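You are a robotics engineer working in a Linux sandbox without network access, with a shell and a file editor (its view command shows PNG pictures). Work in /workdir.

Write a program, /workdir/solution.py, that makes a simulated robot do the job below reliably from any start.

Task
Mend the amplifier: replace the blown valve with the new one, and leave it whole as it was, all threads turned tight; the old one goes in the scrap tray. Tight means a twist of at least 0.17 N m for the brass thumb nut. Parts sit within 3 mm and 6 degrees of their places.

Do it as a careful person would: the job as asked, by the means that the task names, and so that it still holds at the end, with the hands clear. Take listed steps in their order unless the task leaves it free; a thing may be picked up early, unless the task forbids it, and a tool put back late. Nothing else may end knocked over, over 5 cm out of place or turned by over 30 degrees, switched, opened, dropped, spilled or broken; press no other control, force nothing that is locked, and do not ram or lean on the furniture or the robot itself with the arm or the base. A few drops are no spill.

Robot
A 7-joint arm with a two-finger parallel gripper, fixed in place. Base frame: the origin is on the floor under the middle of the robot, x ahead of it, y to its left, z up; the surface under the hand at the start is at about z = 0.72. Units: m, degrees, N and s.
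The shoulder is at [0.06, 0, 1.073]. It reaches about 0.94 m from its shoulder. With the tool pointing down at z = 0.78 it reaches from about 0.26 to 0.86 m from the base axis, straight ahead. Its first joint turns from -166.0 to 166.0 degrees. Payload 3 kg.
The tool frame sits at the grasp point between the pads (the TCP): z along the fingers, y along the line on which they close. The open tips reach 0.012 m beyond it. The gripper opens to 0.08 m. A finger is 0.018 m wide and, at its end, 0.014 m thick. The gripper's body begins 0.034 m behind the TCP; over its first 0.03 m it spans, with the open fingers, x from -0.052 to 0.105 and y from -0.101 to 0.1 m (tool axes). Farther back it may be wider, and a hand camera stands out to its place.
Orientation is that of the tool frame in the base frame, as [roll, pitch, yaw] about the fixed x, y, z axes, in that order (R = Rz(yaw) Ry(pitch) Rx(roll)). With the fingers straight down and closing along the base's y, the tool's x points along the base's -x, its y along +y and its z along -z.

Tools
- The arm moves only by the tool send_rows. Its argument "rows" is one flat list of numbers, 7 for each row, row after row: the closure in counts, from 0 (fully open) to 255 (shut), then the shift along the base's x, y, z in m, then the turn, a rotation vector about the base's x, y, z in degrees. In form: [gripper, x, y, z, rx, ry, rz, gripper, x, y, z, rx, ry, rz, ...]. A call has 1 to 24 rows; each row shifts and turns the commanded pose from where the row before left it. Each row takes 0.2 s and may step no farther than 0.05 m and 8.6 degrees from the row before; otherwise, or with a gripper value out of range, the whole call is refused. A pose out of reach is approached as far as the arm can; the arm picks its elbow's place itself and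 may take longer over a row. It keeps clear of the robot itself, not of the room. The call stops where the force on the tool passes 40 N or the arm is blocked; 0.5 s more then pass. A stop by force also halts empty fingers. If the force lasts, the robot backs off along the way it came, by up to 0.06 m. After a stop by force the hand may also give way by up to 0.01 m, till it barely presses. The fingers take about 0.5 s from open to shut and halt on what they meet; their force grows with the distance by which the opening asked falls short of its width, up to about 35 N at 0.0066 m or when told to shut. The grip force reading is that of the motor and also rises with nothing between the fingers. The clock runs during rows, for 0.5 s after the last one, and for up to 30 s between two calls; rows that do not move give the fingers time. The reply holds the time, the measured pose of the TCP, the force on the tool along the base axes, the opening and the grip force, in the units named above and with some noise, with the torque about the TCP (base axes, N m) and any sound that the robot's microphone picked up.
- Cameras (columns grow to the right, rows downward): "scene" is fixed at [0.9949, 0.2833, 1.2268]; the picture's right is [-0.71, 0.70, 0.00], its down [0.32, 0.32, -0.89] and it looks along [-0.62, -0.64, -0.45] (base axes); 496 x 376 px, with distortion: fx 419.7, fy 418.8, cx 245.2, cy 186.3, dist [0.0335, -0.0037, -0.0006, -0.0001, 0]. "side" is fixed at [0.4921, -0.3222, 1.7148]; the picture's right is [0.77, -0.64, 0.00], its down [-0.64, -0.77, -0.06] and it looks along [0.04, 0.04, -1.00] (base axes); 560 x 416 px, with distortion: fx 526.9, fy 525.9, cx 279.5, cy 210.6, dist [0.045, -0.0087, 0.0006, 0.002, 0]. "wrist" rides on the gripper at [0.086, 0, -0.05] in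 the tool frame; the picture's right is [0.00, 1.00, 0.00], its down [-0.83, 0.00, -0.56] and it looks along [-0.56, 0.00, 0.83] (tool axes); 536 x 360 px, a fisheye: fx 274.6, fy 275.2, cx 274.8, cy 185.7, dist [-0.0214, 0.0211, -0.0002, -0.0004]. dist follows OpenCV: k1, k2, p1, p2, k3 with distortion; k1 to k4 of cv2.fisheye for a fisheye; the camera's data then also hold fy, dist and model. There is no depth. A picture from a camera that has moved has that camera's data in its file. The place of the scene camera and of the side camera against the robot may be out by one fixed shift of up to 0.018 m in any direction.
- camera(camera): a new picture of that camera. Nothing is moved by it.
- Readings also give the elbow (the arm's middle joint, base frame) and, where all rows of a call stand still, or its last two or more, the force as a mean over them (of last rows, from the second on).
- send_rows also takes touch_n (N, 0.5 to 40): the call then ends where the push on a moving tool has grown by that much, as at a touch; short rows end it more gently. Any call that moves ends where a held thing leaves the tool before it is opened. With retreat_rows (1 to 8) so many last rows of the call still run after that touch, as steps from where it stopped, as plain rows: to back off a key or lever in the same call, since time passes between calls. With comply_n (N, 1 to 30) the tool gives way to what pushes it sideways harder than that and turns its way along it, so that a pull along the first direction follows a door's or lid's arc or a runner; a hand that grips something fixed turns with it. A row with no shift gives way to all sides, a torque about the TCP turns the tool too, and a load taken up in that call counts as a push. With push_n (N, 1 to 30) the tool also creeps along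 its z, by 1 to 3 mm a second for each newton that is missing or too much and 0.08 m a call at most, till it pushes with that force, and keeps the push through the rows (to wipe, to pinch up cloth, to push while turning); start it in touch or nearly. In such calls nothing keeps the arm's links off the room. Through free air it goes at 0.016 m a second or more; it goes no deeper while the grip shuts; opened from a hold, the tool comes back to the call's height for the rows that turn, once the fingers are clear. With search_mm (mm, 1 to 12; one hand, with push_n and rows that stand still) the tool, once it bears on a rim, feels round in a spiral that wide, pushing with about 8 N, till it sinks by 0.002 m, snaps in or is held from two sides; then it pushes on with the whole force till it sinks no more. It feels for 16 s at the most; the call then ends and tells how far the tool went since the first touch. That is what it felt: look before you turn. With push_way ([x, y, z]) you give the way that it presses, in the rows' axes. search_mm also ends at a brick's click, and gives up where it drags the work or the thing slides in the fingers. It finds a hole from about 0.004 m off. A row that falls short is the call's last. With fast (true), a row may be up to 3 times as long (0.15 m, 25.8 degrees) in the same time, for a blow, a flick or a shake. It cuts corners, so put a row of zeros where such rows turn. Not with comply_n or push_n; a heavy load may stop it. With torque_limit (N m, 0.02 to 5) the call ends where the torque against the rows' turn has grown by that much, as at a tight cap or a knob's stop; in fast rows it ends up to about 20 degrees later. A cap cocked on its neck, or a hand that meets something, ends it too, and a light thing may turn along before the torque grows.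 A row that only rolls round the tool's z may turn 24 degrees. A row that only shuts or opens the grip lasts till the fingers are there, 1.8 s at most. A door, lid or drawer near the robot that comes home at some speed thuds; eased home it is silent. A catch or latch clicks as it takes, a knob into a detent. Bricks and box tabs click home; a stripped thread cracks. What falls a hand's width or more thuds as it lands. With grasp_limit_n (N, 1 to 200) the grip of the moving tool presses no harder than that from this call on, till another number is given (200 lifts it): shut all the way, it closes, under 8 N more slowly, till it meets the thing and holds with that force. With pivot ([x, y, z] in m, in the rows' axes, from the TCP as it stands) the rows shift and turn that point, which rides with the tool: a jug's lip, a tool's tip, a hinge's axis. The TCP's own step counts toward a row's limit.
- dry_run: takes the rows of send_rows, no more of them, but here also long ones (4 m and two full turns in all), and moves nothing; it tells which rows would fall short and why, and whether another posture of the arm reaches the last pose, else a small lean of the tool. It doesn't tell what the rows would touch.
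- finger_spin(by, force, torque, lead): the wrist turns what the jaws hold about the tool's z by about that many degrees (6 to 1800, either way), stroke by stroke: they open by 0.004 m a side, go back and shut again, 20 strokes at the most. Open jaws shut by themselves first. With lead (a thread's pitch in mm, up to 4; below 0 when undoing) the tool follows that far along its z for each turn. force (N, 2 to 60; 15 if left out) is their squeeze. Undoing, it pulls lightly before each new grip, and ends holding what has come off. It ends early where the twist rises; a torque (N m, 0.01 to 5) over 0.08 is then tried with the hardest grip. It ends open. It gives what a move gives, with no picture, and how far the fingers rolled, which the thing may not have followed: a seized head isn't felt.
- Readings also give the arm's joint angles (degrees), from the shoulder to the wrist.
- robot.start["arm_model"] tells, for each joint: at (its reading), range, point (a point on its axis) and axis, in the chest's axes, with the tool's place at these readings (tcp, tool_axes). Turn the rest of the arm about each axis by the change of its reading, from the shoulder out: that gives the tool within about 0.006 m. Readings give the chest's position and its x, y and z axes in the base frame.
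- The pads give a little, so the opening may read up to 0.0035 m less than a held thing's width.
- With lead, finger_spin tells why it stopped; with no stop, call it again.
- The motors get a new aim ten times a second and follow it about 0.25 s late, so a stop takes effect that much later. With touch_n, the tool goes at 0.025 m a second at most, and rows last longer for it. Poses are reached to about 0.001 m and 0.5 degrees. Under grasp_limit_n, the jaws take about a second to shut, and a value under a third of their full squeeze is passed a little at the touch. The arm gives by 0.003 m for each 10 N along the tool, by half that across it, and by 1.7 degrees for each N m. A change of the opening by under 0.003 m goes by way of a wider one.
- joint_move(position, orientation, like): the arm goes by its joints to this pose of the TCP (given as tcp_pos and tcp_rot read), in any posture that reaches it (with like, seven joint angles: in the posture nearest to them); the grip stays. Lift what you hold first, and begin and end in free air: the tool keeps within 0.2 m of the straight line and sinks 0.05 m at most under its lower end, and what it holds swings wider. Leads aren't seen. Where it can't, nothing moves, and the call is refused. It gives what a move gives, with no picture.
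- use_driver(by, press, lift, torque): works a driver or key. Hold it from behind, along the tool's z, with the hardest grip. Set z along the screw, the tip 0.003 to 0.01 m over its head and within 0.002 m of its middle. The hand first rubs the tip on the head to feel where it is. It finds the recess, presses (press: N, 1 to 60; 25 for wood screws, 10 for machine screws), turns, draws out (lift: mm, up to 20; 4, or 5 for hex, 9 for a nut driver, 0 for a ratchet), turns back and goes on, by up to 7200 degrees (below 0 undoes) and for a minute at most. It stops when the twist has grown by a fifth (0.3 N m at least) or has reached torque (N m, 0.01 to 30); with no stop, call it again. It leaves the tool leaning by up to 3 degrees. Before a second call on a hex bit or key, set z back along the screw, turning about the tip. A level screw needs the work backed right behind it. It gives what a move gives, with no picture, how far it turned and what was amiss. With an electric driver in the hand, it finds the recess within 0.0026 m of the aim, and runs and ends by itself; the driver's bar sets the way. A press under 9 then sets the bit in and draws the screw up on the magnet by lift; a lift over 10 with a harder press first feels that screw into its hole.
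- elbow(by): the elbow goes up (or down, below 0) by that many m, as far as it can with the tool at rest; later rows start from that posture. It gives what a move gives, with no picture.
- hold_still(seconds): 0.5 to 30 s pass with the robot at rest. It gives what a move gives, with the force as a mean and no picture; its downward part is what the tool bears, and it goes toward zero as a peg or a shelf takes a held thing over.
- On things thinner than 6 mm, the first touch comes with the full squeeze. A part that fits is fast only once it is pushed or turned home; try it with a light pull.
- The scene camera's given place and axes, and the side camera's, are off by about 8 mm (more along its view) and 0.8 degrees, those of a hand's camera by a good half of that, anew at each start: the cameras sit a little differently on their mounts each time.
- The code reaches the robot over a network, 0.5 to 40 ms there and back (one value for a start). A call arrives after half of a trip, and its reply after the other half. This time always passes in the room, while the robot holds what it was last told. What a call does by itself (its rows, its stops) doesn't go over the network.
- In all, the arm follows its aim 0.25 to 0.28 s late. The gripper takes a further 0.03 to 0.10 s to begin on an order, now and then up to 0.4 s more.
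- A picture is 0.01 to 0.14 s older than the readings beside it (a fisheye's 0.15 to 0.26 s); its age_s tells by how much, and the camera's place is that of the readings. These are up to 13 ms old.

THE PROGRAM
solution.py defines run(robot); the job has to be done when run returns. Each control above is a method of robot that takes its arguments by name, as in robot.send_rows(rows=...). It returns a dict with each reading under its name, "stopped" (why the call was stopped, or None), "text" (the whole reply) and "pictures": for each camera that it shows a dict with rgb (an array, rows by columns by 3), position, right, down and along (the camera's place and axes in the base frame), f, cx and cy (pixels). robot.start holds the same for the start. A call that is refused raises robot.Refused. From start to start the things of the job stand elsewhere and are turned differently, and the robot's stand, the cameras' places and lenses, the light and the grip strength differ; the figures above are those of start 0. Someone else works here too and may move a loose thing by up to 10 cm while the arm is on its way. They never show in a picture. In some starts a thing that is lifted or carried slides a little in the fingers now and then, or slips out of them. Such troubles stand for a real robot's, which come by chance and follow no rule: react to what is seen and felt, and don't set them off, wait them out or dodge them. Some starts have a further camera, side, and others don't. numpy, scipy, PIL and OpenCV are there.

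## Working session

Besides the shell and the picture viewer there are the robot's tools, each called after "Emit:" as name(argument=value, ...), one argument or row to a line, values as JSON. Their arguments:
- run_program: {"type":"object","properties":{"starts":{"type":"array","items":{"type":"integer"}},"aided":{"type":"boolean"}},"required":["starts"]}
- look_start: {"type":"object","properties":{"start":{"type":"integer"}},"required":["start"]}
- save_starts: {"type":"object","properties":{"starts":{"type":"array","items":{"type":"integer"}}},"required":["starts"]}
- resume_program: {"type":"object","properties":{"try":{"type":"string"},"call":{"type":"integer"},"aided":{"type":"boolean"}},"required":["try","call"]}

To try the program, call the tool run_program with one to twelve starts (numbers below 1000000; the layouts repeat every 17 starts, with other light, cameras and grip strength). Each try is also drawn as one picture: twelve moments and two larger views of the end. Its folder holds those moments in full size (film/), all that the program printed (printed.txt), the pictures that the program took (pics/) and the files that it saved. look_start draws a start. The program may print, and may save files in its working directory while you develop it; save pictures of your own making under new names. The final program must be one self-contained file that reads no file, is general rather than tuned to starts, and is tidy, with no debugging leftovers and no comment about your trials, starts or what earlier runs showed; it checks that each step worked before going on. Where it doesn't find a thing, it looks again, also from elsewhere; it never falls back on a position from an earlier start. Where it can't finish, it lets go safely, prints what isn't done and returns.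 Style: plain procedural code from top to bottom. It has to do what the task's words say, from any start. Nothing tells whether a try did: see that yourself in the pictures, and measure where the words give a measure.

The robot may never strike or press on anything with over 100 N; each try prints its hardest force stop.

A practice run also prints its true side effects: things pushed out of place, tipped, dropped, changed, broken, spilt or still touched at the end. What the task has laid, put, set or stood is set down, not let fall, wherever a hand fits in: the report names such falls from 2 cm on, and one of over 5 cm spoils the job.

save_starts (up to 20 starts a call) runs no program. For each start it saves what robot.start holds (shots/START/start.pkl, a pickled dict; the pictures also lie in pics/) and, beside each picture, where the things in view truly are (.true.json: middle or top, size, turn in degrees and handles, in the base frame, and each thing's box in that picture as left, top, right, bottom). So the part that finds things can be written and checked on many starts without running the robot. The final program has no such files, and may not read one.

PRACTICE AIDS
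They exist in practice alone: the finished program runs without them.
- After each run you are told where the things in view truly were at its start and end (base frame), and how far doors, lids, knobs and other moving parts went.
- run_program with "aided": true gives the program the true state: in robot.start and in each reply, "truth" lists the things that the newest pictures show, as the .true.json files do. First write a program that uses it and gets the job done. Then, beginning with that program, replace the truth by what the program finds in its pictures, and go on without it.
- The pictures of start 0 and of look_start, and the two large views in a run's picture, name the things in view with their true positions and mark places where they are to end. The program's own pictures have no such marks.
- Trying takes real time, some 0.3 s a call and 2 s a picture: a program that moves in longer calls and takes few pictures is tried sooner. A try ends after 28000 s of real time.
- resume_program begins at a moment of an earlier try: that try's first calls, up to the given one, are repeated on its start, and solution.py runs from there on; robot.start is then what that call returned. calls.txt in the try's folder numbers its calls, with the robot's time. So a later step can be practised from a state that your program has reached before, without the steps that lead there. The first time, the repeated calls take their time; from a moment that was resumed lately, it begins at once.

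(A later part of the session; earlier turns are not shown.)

```bash
cd /workdir; cut -c1-460 runs/060_start104/log.txt
```

```text
trial 0.01 (14, 10, 5, 2.5) 0.5 0.5
 | 10:7 F-2,13 a9 p0 | 20:18 F-0,8 a9 p1 | 28:22 F-0,5 a5 p1 | 34:1 F0,-0 a-11 p7 | 40:0 F-1,0 a-12 p9 end 90
   reset (90, [0.628, -0.028, 0.746])
trial 0.014 (18, 12, 6, 3) 0.5 0.5
 | 10:7 F-4,18 a14 p0 | 20:18 F-0,10 a13 p1 | 28:18 F0,8 a7 p3 | 34:21 F1,8 a6 p3 | 40:20 F0,6 a4 p3 | 46:22 F-0,4 a3 p3 | 52:0 F-1,-0 a-12 p10 end 90
   reset (90, [0.628, -0.018, 0.746])
trial 0.01 (14, 10, 5, 2.5) 1.0 0.5
 | 10:8 F-1,14 a10 p-0 | 20:19 F-1,9 a10 p0 | 28:24 F1,7 a10 p1 | 34:23 F-1,5 a9 p0 | 40:23 F-0,5 a9 p-1 | 46:18 F-1,3 a5 p1 | 52:0 F-1,0 a-6 p6 end 90
   reset (90, [0.628, -0.012, 0.746])
trial 0.014 (18, 12, 6, 3) 1.0 -0.35
 | 10:5 F-4,18 a13 p1 | 20:18 F-0,13 a13 p1 | 28:24 F0,5 a11 p2 | 34:19 F1,6 a4 p1 | 40:16 F1,4 a2 p2 | 46:16 F-0,5 a2 p2 | 52:15 F-1,4 a0 p3 | 58:0 F-1,-1 a-6 p9 end 90
   reset (90, [0.629, -0.001, 0.746])
```

```bash
cd /workdir && ls && ls src dev tmp | head -100 && wc -l src/*.py
```

```text
dev
pics
runs
shots
solution.py
src
start0
tmp
dev:
build.sh
cam.py
data.py
dbg.py
e1.py
e10.py
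e11.py
e12.py
e13.py
e14.py
e15.py
e16.py
e17.py
e18.py
e19.py
e2.py
e20.py
e21.py
e22.py
e23.py
e24.py
e3.py
e4.py
e5.py
e6.py
e7.py
e8.py
e9.py
geo.py
lay.py
lg.sh
lib0.py
mont.py
plan_map.py
x1.py
x10.py
x11.py
x12.py
x2.py
x3.py
x4.py
x5.py
x6.py
x7.py
x8.py
x9.py

src:
a_head.py
b_motion.py
c_camera.py
d_fit.py
e_find.py
f_handle.py
g_steps.py

tmp:
a.py
cal18.pkl
cal19.pkl
cal21.pkl
cal23.pkl
cal28.pkl
cal32.pkl
cal33.pkl
cal34.pkl
cal37.pkl
cal39.pkl
cal41.pkl
cal42.pkl
cal43.pkl
cal44.pkl
cal46.pkl
cal47.pkl
cal48.pkl
cov.py
cov2.py
d_fit_new.py
deck.pkl
deck.py
deck0.out
deck2.py
deck3.py
deck4.py
deck5.py
ed.py
lib.py
m.png
m_scene0.png
m_scene1.png
m_side0.png
m_side1.png
m_wrist0.png
m_wrist1.png
mock.out
mock.py
mock2.out
mock2.py
reg.py
   84 src/a_head.py
  350 src/b_motion.py
  119 src/c_camera.py
  260 src/d_fit.py
  190 src/e_find.py
  357 src/f_handle.py
  228 src/g_steps.py
 1588 total
```

```bash
cd /workdir && cat src/a_head.py src/b_motion.py src/c_camera.py
```

```text
"""Replace the blown valve of the amplifier and close the amplifier again."""

import re
from collections import Counter
from itertools import product

import cv2
import numpy as np
from scipy import ndimage, optimize
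from scipy.spatial.transform import Rotation

SHOULDER = np.array([0.06, 0.0, 1.073])
LENS = np.array([0.086, 0.0, -0.05])
GAZE = np.array([-0.562, 0.0, 0.827])
UP = np.array([0.0, 0.0, 1.0])
TABLE = 0.72

# The amplifier's frame lies on the table under the cage: x along the cage, y to the back.
DECK = 0.048
SOCKET = -0.044
SEATS = {"left nut": np.array([-0.106, 0.0, DECK + 0.002]), "right nut": np.array([0.106, 0.0, DECK + 0.002]),
         "cage": np.array([0.0, 0.0, DECK]), "shield": np.array([SOCKET, 0.0, DECK]),
         "blown valve": np.array([SOCKET, 0.0, DECK + 0.001]), "new valve": np.array([SOCKET, 0.0, DECK + 0.001])}

# Solids are rounded upright blocks: middle x and y, half sizes x and y, corner radius, bottom, top.
SOLIDS = {
    "amplifier": [(0.0, 0.036, 0.13, 0.074, 0.0, 0.0, DECK),
                  (0.04, -0.045, 0.035, 0.007, 0.0, 0.012, 0.036),
                  (-0.062, 0.078, 0.037, 0.016, 0.0, DECK, 0.112),
                  (-0.062, 0.078, 0.028, 0.028, 0.0, DECK, 0.10),
                  (0.032, 0.078, 0.028, 0.016, 0.0, DECK, 0.098),
                  (0.032, 0.078, 0.02, 0.026, 0.0, DECK, 0.09),
                  (0.1, 0.08, 0.0, 0.0, 0.015, DECK, 0.103),
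                  (0.004, 0.0, 0.0, 0.0, 0.011, DECK, 0.122),
                  (0.044, 0.0, 0.0, 0.0, 0.011, DECK, 0.122),
                  (SOCKET, 0.0, 0.0, 0.0, 0.013, DECK, 0.064),
                  (-0.106, 0.0, 0.0, 0.0, 0.003, DECK, 0.064),
                  (0.106, 0.0, 0.0, 0.0, 0.003, DECK, 0.064)],
    "cage": [(0.0, 0.0, 0.066, 0.026, 0.0, 0.0, 0.088), (0.0, 0.0, 0.12, 0.014, 0.0, 0.0, 0.002)],
    "shield": [(0.0, 0.0, 0.0, 0.0, 0.015, 0.0, 0.062)],
    "valve": [(0.0, 0.0, 0.0, 0.0, 0.011, 0.0, 0.056)],
    "nut": [(0.0, 0.0, 0.0, 0.0, 0.012, 0.0045, 0.014), (0.0, 0.0, 0.0, 0.0, 0.006, 0.0, 0.0045)],
    "tray": [(0.0, 0.0, 0.065, 0.05, 0.0, 0.0, 0.004),
             (0.0, 0.048, 0.065, 0.002, 0.0, 0.0, 0.028), (0.0, -0.048, 0.065, 0.002, 0.0, 0.0, 0.028),
             (0.063, 0.0, 0.002, 0.05, 0.0, 0.0, 0.028), (-0.063, 0.0, 0.002, 0.05, 0.0, 0.0, 0.028)],
    "holder": [(0.0, 0.0, 0.04, 0.04, 0.0, 0.0, 0.008), (0.0, 0.0, 0.023, 0.023, 0.0, 0.0, 0.026)],
}

# For each kind of part: the height of the grip, the width there, the opening beforehand, the squeeze, the lift that frees it.
GRIPS = {"nut": (0.017, 0.0235, 0.04, 200.0, 0.035), "cage": (0.072, 0.052, 0.08, 60.0, 0.095),
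         "shield": (0.049, 0.0297, 0.05, 200.0, 0.07), "valve": (0.044, 0.0212, 0.044, 15.0, 0.04)}

# The valve and the shield snap into catches and pop out of them: how many of these hold once a part is on.
CATCHES = {"new valve": 1, "shield": 2, "cage": 2}

# The lean of the hand that grips a thing to tip it up.
ASLANT = 48.0

# How high a part catches when it misses its seat, and how high a nut stands when it is free of its thread.
RIM = 0.016
THREAD = 0.0065

# Half the length of a pad's stroke along a nut, and how far a leaning pad's middle is from the TCP at the nut's height.
STROKE = 0.0085
PAD_MIDDLE = 0.0023

state = {}
world = {}


class Trouble(Exception):
    """A step did not work."""


def attempt(action, *arguments):
    """Do something; false, with the reason printed, if it went wrong."""
    try:
        action(*arguments)
    except (Trouble, state["robot"].Refused) as trouble:
        print(f"Trouble: {trouble}.")
        return False
    return True


# ---------------------------------------------------------------- geometry

def wrap(angle, around=0.0):
    return (angle - around + 180.0) % 360.0 - 180.0 + around


def heading(angle):
    return np.array([np.cos(np.radians(angle)), np.sin(np.radians(angle)), 0.0])


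def direction(vector):
    return np.degrees(np.arctan2(vector[1], vector[0]))


def bearing(point):
    return direction(point - SHOULDER)


def at_height(point, z):
    return np.array([point[0], point[1], z])


def apart(one, other):
    return np.hypot(one[0] - other[0], one[1] - other[1])


def attitude(yaw, lean=0.0):
    """Fingers down, camera facing along yaw; the hand leans that way by lean."""
    return Rotation.from_euler("ZY", [yaw, lean + 180.0], degrees=True)


def backward(yaw, lean):
    return np.sin(np.radians(lean)) * heading(yaw) + np.cos(np.radians(lean)) * UP


def kind(name):
    return name.split()[-1]


def thing(at, yaw=0.0, lying=False, inverted=False):
    """A place: the middle of the underside, and the turn (if lying, the way its top points)."""
    return {"at": np.array(at, float), "yaw": float(yaw), "lying": lying, "inverted": inverted}


def local(place, points):
    """Points given in the frame of a place, in the base frame."""
    axes = np.array([heading(place["yaw"]), heading(place["yaw"] + 90.0), UP])
    return place["at"] + np.asarray(points, float) @ axes


def within(place, points):
    """Points given in the base frame, in the frame of a place."""
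    axes = np.array([heading(place["yaw"]), heading(place["yaw"] + 90.0), UP])
    return (np.asarray(points) - place["at"]) @ axes.T


def on_amplifier(x, y, z):
    return local(world["amplifier"], (x, y, z))


def seat_of(name):
    return thing(on_amplifier(*SEATS[name]), world["amplifier"]["yaw"])


def size(name):
    """A part's radius, if it is round, and its height."""
    return SOLIDS[kind(name)][0][4], SOLIDS[kind(name)][0][6]


def own_frame(name, place):
    """Origin and axes of the frame in which a thing stands upright on its foot."""
    _, _, _, half_y, radius, _, height = SOLIDS[kind(name)][0]
    along, across = heading(place["yaw"]), heading(place["yaw"] + 90.0)
    if place["lying"]:
        return place["at"] - height / 2 * along + (half_y + radius) * UP, np.array([across, UP, along])
    if place["inverted"]:
        return place["at"] + height * UP, np.array([-along, across, -UP])
    return place["at"], np.array([along, across, UP])


def placed(name, place, points):
    """Points given in a thing's own frame, in the base frame."""
    origin, axes = own_frame(name, place)
    return origin + points @ axes


def moved_by(place, shift, turn=0.0):
    return dict(place, at=place["at"] + shift, yaw=place["yaw"] + turn)


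def distance_to(name, place, points):
    """How far each point is from a thing; below zero inside it."""
    origin, axes = own_frame(name, place)
    inner = (points - origin) @ axes.T
    x, y, z = inner[..., 0:1], inner[..., 1:2], inner[..., 2:3]
    cx, cy, half_x, half_y, radius, bottom, top = np.array(SOLIDS[kind(name)]).T
    dx, dy = np.abs(x - cx) - half_x, np.abs(y - cy) - half_y
    side = np.hypot(np.maximum(dx, 0), np.maximum(dy, 0)) + np.minimum(np.maximum(dx, dy), 0) - radius
    over = np.maximum(bottom - z, z - top)
    return (np.hypot(np.maximum(side, 0), np.maximum(over, 0)) + np.minimum(np.maximum(side, over), 0)).min(axis=-1)


def support(name, points):
    """The height at which a thing would rest over each point: on the table, or on the flat top of another."""
    height = np.full(np.shape(points)[:-1], TABLE)
    for other, place in world.items():
        inner = within(place, points)
        for x, y, half_x, half_y, _, _, top in SOLIDS[kind(other)] if other != name else []:
            over = (np.abs(inner[..., 0] - x) < half_x) & (np.abs(inner[..., 1] - y) < half_y) & (min(half_x, half_y) > 0.012)
            height = np.where(over, np.maximum(height, place["at"][2] + top), height)
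    return height


# ---------------------------------------------------------------- room for the hand and the arm

def loft(sections, step):
    """Points on a body given by sections (distance behind the TCP, x from, x to, y from, y to)."""
    sections = np.array(sections)
    points = []
    for back in np.linspace(sections[0, 0], sections[-1, 0], int(np.ptp(sections[:, 0]) / step) + 2):
        x0, x1, y0, y1 = (np.interp(back, sections[:, 0], sections[:, i]) for i in range(1, 5))
        xs, ys = np.linspace(x0, x1, int((x1 - x0) / step) + 2), np.linspace(y0, y1, int((y1 - y0) / step) + 2)
        points += [(x, y, -back) for x in xs for y in ys if back == sections[0, 0] or x in (x0, x1) or y in (y0, y1)]
    return np.array(points)


FINGER = loft([(-0.012, -0.009, 0.009, 0.0, 0.014), (0.008, -0.009, 0.009, 0.0, 0.016), (0.037, -0.011, 0.011, 0.0, 0.027)], 0.008)
PALM = np.vstack([loft([(0.037, -0.018, 0.018, -0.101, 0.101), (0.07, -0.026, 0.026, -0.101, 0.101), (0.1, -0.032, 0.032, -0.098, 0.098)], 0.012),
                  loft([(0.045, -0.052, -0.02, -0.022, 0.022), (0.09, -0.052, -0.02, -0.022, 0.022)], 0.012),
                  loft([(0.043, 0.075, 0.097, -0.022, 0.022), (0.055, 0.07, 0.108, -0.022, 0.022), (0.085, 0.03, 0.11, -0.022, 0.022)], 0.012),
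                  loft([(0.1, -0.045, 0.045, -0.045, 0.045), (0.2, -0.055, 0.055, -0.055, 0.055)], 0.025)])


def table_map(layer, points):
    """The values of one of the table's maps under points."""
    grid = state["table"]["grid"]
    cells = np.clip(np.round((points - grid[0, 0])[:, :2] / 0.01).astype(int), 0, len(grid) - 1)
    return state["table"][layer][cells[:, 0], cells[:, 1]]


def clearance(point, yaw, lean, width, skip=(), load=None, above=0.0):
    """The least gap between the things on the table and what is above a height of the hand and its load."""
    finger = FINGER + (0.0, width / 2, 0.0)
    parts = [PALM, finger, finger * (1.0, -1.0, 1.0)] + ([] if load is None else [load])
    points = attitude(yaw, lean).apply(np.vstack(parts)) + point
    palm, points = points[:len(PALM)], points[points[:, 2] > above]
    gap = np.min(palm[:, 2] - (table_map("ground", palm) if "table" in state else TABLE))
    for name, place in world.items():
        if name not in skip and apart(place["at"], point) < 0.45:
            gap = min(gap, distance_to(name, place, points).min())
    return gap


def wrist_yaw(point, yaw):
    """The same yaw, written so that it lies in the range of the last joint."""
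    return wrap(yaw, bearing(point) + 45.0)


def arm_shape(point, yaw, lean):
    """About how far the arm stretches to its wrist, and how far the wrist is bent in the arm's plane."""
    back = backward(yaw, lean)
    wrist = point + 0.207 * back - SHOULDER
    along = wrist @ back
    span = np.hypot(along, np.linalg.norm(wrist - along * back) - 0.088)
    tilt = np.arctan2(back @ heading(direction(wrist)), back[2])
    rise = np.arctan2(wrist[2] + 0.088 * np.sin(tilt), np.hypot(*wrist[:2]) - 0.088 * np.cos(tilt))
    forearm = rise - np.arccos(np.clip((0.0476 + span ** 2) / (0.7856 * span), -1.0, 1.0))
    return span, 78.0 + np.degrees(forearm + tilt)


def arm_room(point, yaw, lean):
    """About the degrees left to the nearest limit of the arm: its stretch or a wrist joint's stop."""
    span, bend = arm_shape(point, yaw, lean)
    return min(2000.0 * (0.716 - span), bend + 30.0, 164.0 - abs(wrap(yaw - bearing(point) - 45.0)))


# ---------------------------------------------------------------- moving the arm

def note(reply):
    turn = Rotation.from_euler("xyz", reply["tcp_rot"], degrees=True)
    yaw = direction(turn.apply([0.0, 1.0, 0.0])) - 90.0
    back = turn.apply([0.0, 0.0, -1.0])
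    tcp = np.array(reply["tcp_pos"])
    state.update(reply=reply, tcp=tcp, turn=turn, width=reply["gripper_width"], yaw=wrist_yaw(tcp, yaw),
                 lean=np.degrees(np.arctan2(back @ heading(yaw), back[2])))
    for sound in re.findall("snap|pop", " ".join(re.findall("heard: .*", reply["text"]))):
        state["catches"] = min(state["catches"] + 1, 2) if sound == "snap" else max(state["catches"] - 1, 0)
    return reply


def row(shift=(0.0, 0.0, 0.0), turn=(0.0, 0.0, 0.0), width=None):
    """One row; a width, once given, holds for all later rows."""
    if width is not None:
        state["closure"] = float(np.clip(255.0 * (1.0 - width / 0.08), 0.0, 255.0))
    return [state["closure"], *shift, *turn]


def flat(rows):
    return [float(value) for one in rows for value in one]


def send(rows, **options):
    """Run the rows; true if they all ran."""
    for first in range(0, len(rows), 24):
        reply = note(state["robot"].send_rows(rows=flat(rows[first:first + 24]), **options))
        if reply["stopped"] or "out of reach" in reply["text"]:
            return False
    return True


def path_rows(poses, step=0.045, swing=8.0, pause=2):
    """Rows that lead from the present pose through poses given as (point, yaw, lean), with a pause at each."""
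    rows = []
    point, yaw, lean, turn = state["tcp"], state["yaw"], state["lean"], state["turn"]
    for goal, goal_yaw, goal_lean in poses:
        goal_yaw = wrist_yaw(goal, goal_yaw)
        count = int(max(1, np.ceil(np.linalg.norm(goal - point) / step),
                        np.ceil(np.hypot(goal_yaw - yaw, goal_lean - lean) / swing)))
        askew = (turn * attitude(yaw, lean).inv()).as_rotvec()
        for part in np.arange(1, count + 1) / count:
            after = Rotation.from_rotvec(askew * (1 - part)) * attitude(yaw + part * (goal_yaw - yaw), lean + part * (goal_lean - lean))
            change = (after * turn.inv()).as_rotvec(degrees=True)
            rows.append(row((goal - point) / count, change * min(1.0, (swing + 0.5) / (np.linalg.norm(change) + 1e-9))))
            turn = after
        rows += [row()] * pause
        point, yaw, lean = goal, goal_yaw, goal_lean
    return rows


def shift_rows(by, turn=(0.0, 0.0, 0.0), step=0.045, swing=8.0):
    count = int(max(1, np.ceil(np.linalg.norm(by) / step), np.ceil(np.linalg.norm(turn) / swing)))
    return [row(np.asarray(by) / count, np.asarray(turn) / count)] * count


def shift(by, turn=(0.0, 0.0, 0.0), step=0.045, swing=8.0, **options):
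    return send(shift_rows(by, turn, step, swing), **options)


def move(point, yaw, lean, step=0.045, **options):
    return send(path_rows([(point, yaw, lean)], step, pause=1), **options)


def settle(point, yaw, lean, within=0.0005):
    """Take out what the last move left of its error."""
    for _ in range(4):
        miss = point - state["tcp"]
        angle = (attitude(yaw, lean) * state["turn"].inv()).as_rotvec(degrees=True)
        if np.linalg.norm(miss) < within and np.linalg.norm(angle) < 0.4:
            return
        gain = 1.0 if np.linalg.norm(miss) > 0.0015 else 0.7
        if not send(shift_rows(gain * miss, gain * angle) + [row()]):
            raise Trouble("the hand is held up")


def jaws(width, force=200.0):
    send([row(width=width)], grasp_limit_n=force)


def force_now():
    """The mean force on the tool at rest."""
    send([row()] * 3)
    return np.array(state["reply"].get("mean force", state["reply"]["contact_force"]))


def touch_down(depth, force=2.5):
    """Sink slowly; true if something was met."""
    return not shift((0.0, 0.0, -depth), step=0.0012, touch_n=force)


def between(start, goal):
    (point, yaw, lean), (end, end_yaw, end_lean) = start, goal
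    yaw, end_yaw = wrist_yaw(point, yaw), wrist_yaw(end, end_yaw)
    count = int(max(np.linalg.norm(end - point) / 0.02, abs(end_yaw - yaw) / 10.0, abs(end_lean - lean) / 8.0)) + 1
    return [(point + part * (end - point), yaw + part * (end_yaw - yaw), lean + part * (end_lean - lean))
            for part in np.arange(count + 1) / count]


def leg_gap(start, goal, width, load):
    """The least clearance between two poses; below zero also where the arm cannot follow."""
    poses = between(start, goal)
    if min(arm_room(*pose) for pose in poses) < min(0.0, arm_room(*start) - 2.0):
        return -1.0
    return min(clearance(*pose, width, (), load) for pose in poses)


def ways_to(goal, load):
    """Ways to a pose, the lowest first: up, across and down. A straight wrist may flip, so upright crossings go before it."""
    point, yaw, lean = state["tcp"], state["yaw"], state["lean"]
    safe = TABLE + 0.09 + (0.02 if load is None else max(0.0, -attitude(*goal[1:]).apply(load)[:, 2].min() - 0.015))
    if apart(point, goal[0]) < 0.01 and abs(wrap(goal[1] - yaw)) < 3.0 and abs(goal[2] - lean) < 3.0:
        yield [goal]
    last_resorts = []
    for eased in (0.0, 8.0, 16.0):
        first, last = (min(0.0, one + eased) if one < 0.0 else one for one in (lean, goal[2]))
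        for height in max(min(point[2], goal[0][2]), safe) + np.arange(0.0, 0.25, 0.015):
            leave, arrive = (at_height(p, max(p[2], height)) for p in (point, goal[0]))
            inner = [p - max(0.0, apart(p, SHOULDER) - 0.62) * heading(bearing(p)) for p in (leave, arrive)]
            direct = [(leave, yaw, first), (arrive, goal[1], last), goal]
            if min(arm_shape(*pose)[1] for pose in between(*direct[:2])) > 15.0:
                yield direct
            else:
                last_resorts.append(direct)
            yield [direct[0], (inner[0], yaw, 0.0), (inner[1], goal[1], 0.0), *direct[1:]]
    yield from last_resorts


def take_way(point, yaw, lean):
    """Go to a pose, if there is a way; only its first and last legs may pass close to things."""
    width, load = max(state["width"], 0.08 * (1.0 - state["closure"] / 255.0)), state.get("load")
    start, goal = (state["tcp"], state["yaw"], state["lean"]), (point, yaw, lean)
    leaving, arriving = (min(0.02, clearance(*pose, width, (), load)) - 0.003 for pose in (start, goal))
    for way in ways_to(goal, load):
        needs = [leaving] + [0.02] * (len(way) - 2) + [arriving] if len(way) > 1 else [min(leaving, arriving)]
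        legs = list(zip([start] + way, way))
        if any(leg_gap(*leg, width, load) < need for leg, need in zip(legs, needs)):
            continue
        way = [end for begin, end in legs if np.linalg.norm(end[0] - begin[0]) > 1e-4 or end[1:] != begin[1:]] or [goal]
        if "would fall short" in state["robot"].dry_run(rows=flat(path_rows(way, 0.3, 40.0, 0))):
            continue
        if not send(path_rows(way, 0.045 if load is None else 0.03) + [row()]):
            raise Trouble("the hand was stopped on its way")
        return True
    return False


def high_point(angle):
    return at_height(SHOULDER + 0.48 * heading(angle), 1.05)


def wrist_flipped():
    joints = state["reply"]["joint angles"]
    return joints[5] < 0.0 and abs(joints[4]) > 100.0


def unwind():
    """Take the hand high over the table, and there bring the arm back to its plain posture."""
    angle = bearing(state["tcp"])
    if any(take_way(high_point(angle), angle, lean) for lean in sorted((-50.0, -35.0, -20.0, 0.0), reverse=not wrist_flipped())):
        note(state["robot"].joint_move(position=high_point(angle).tolist(), orientation=attitude(angle).as_euler("xyz", degrees=True).tolist(),
                                       like=[float(angle), -10.0, 0.0, 125.0, 0.0, 60.0, -45.0]))


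def travel(point, yaw, lean=0.0):
    """Go to a pose; an arm that has wound itself up unwinds first."""
    if "load" not in state and (abs(state["reply"]["joint angles"][2]) > 60.0 or wrist_flipped()):
        unwind()
    if not take_way(point, yaw, lean):
        unwind()
        if not take_way(point, yaw, lean):
            raise Trouble("there is no clear way for the hand")

# ---------------------------------------------------------------- the wrist camera

def ramp(value, low, high):
    return np.clip((value - low) / (high - low), 0.0, 1.0)


def blur(image, sigma):
    return cv2.GaussianBlur(image, (0, 0), sigma)


def camera_pose(picture, mount=None):
    """Place and axes of the camera, with the error of its mount taken out."""
    mount = state["mount"] if mount is None else mount
    return picture["position"] + picture["axes"] @ mount[:3], picture["axes"] @ Rotation.from_rotvec(mount[3:]).as_matrix()


def stretch(picture, angle):
    k, square = picture["dist"], angle * angle
    return 1.0 + square * (k[0] + square * (k[1] + square * (k[2] + square * k[3])))


def project(picture, points, mount=None):
    lens, axes = camera_pose(picture, mount)
    seen = (np.asarray(points) - lens) @ axes
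    off = np.hypot(seen[..., 0], seen[..., 1]) + 1e-12
    angle = np.minimum(np.arctan2(off, seen[..., 2]), 1.5)
    flat_view = seen[..., :2] * (angle * stretch(picture, angle) / off)[..., None]
    return flat_view * (picture["f"], picture["fy"]) + (picture["cx"], picture["cy"])


def sample(image, pixels):
    """The image's values at a table of pixels; zero outside it."""
    return cv2.remap(image, np.ascontiguousarray(pixels, np.float32), None, cv2.INTER_LINEAR)


def paint(mask, pixels, value, margin):
    hull = cv2.convexHull(np.round(pixels).astype(np.int32))
    cv2.fillConvexPoly(mask, hull, value)
    cv2.polylines(mask, [hull], True, value, 2 * margin + 1)


def colour_layers(colour):
    """Layers that tell, from 0 to 1, what each pixel looks like; colours count from the table's green."""
    logs = np.log(blur(colour, 1.0) + 4.0)
    warm, cool = logs[..., 0] - logs[..., 1], logs[..., 2] - logs[..., 1]
    if "tint" not in state:
        green = (warm + cool < -0.1) & (warm < 0.1) & (cool > -0.45) & (logs[..., 1] > 4.0)
        state["tint"] = [float(np.median(one[green])) for one in (warm, cool, logs[..., 1])]
    warm, cool = warm - state["tint"][0], cool - state["tint"][1]
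    grey = colour.mean(axis=2)
    detail = blur(np.abs(blur(grey, 0.9) - blur(grey, 1.8)) / (blur(grey, 4.0) + 20.0), 1.5)
    busy = ramp(detail - 1.5 * np.percentile(detail, 30), 0.002, 0.014)
    table = ramp(0.17 - np.hypot(np.maximum(warm, -0.6 * warm), 0.7 * cool), 0.0, 0.06) * (1.0 - busy)
    red, yellow = ramp(warm + cool, 0.45, 0.75), ramp(-cool - 0.5 * warm, 0.3, 0.55)
    wood = ramp(0.25 - np.hypot(warm - 0.42, cool + 0.28), 0.0, 0.1)
    bare = table * ramp(logs[..., 1] - state["tint"][2], -0.55, -0.35) * (1.0 - ramp(blur(warm + cool, 1.5), 0.06, 0.12))
    paper = ramp(logs[..., 1] - state["tint"][2], 0.0, 0.2) * ramp(warm, 0.08, 0.14) * (1.0 - np.maximum(red, yellow))
    return {"red": red, "yellow": yellow, "wood": wood, "bare": bare, "paper": paper,
            "grey": (1.0 - table) * (1.0 - np.maximum(np.maximum(red, yellow), wood))}


def edge_layers(colour):
    """Images in which outlines are steps, and the way in which edges run (as twice their angle)."""
    smooth = blur(colour, 0.7)
    red, green, blue = (smooth[..., i] * np.exp(-tint) for i, tint in enumerate((state["tint"][0], 0.0, state["tint"][1])))
    level = blur(smooth.mean(axis=2), 5.0) + 20.0
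    steps = {"red": (red - green) / level, "yellow": (green - blue) / level, "any": np.log(smooth + 20.0)}
    down, across = np.gradient(blur(steps["any"], 0.6), axis=(0, 1))
    power = (across ** 2 + down ** 2).sum(axis=2)
    grain = np.dstack([(across ** 2 - down ** 2).sum(axis=2), 2.0 * (across * down).sum(axis=2)])
    return {"steps": steps, "grain": blur(grain / (power + 8.0 * np.percentile(power, 30) + 2e-4)[..., None], 0.8)}


def prepared(taken):
    picture = dict(taken)
    left, _, right = np.linalg.svd(np.array([taken["right"], taken["down"], taken["along"]]).T)
    colour = taken["rgb"].astype(np.float32)
    picture.update(colour_layers(colour), axes=left @ right)
    picture.update(edge_layers(colour))
    rows, columns = np.indices(colour.shape[:2])
    mask = (np.hypot(columns - taken["cx"], rows - taken["cy"]) < 1.05 * taken["f"]).astype(np.float32)
    finger = np.vstack([FINGER, [(0.012, 0.035, -0.045), (0.012, -0.012, -0.045)]]) + (0.0, state["width"] / 2, 0.0)
    for part in [finger, finger * (1.0, -1.0, 1.0)] + ([state["load"]] if "load" in state else []):
        paint(mask, project(picture, state["turn"].apply(part) + state["tcp"]), 0.0, 8)
    picture["open"] = cv2.erode(mask, np.ones((5, 5)), borderValue=0.0)
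    return picture


def take_picture():
    return prepared(state["robot"].camera(camera="wrist")["pictures"]["wrist"])


def viewpoint(point, yaw, lean, distance):
    """Where the TCP is when the camera has the point before it at this distance."""
    return point - attitude(yaw, lean).apply(LENS + distance * GAZE)


def hidden(lens, points, scene):
    """Which points lie behind the things of the scene."""
    way = (lens - points) / np.linalg.norm(lens - points, axis=1, keepdims=True)
    probes = points[:, None] + way[:, None] * np.arange(0.004, 0.12, 0.007)[:, None]
    gaps = [distance_to(name, place, probes).min(axis=1) for name, place in scene.items() if apart(place["at"], points[0]) < 0.35]
    return np.min(gaps + [np.ones(len(points))], axis=0) < -0.0008


def look_at(point, yaw, lean, distance, name=None):
    """A picture of the point from about this side, or from the nearest side with room, and with a view of the named thing."""
    others = {other: place for other, place in world.items() if name not in (None, other)}
    choices = []
    for turn, tip, more in product(range(-120, 121, 15), (0, -10, 10, -20, 20), (0.0, 0.03, 0.06, 0.1)):
        tcp = viewpoint(point, yaw + turn, lean + tip, distance + more)
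        blocked = hidden(tcp + attitude(yaw + turn, lean + tip).apply(LENS), point[None], others)[0]
        choices.append((abs(turn) + 1.5 * abs(tip) + 600.0 * more + 80.0 * blocked, (tcp, yaw + turn, lean + tip)))
    for _, pose in sorted(choices, key=lambda one: one[0]):
        if pose[0][2] > TABLE + 0.03 and arm_room(*pose) > 15.0 and clearance(*pose, state["width"], (), state.get("load")) > 0.02:
            travel(*pose)
            return take_picture()
    raise Trouble("there is no room to look")
```

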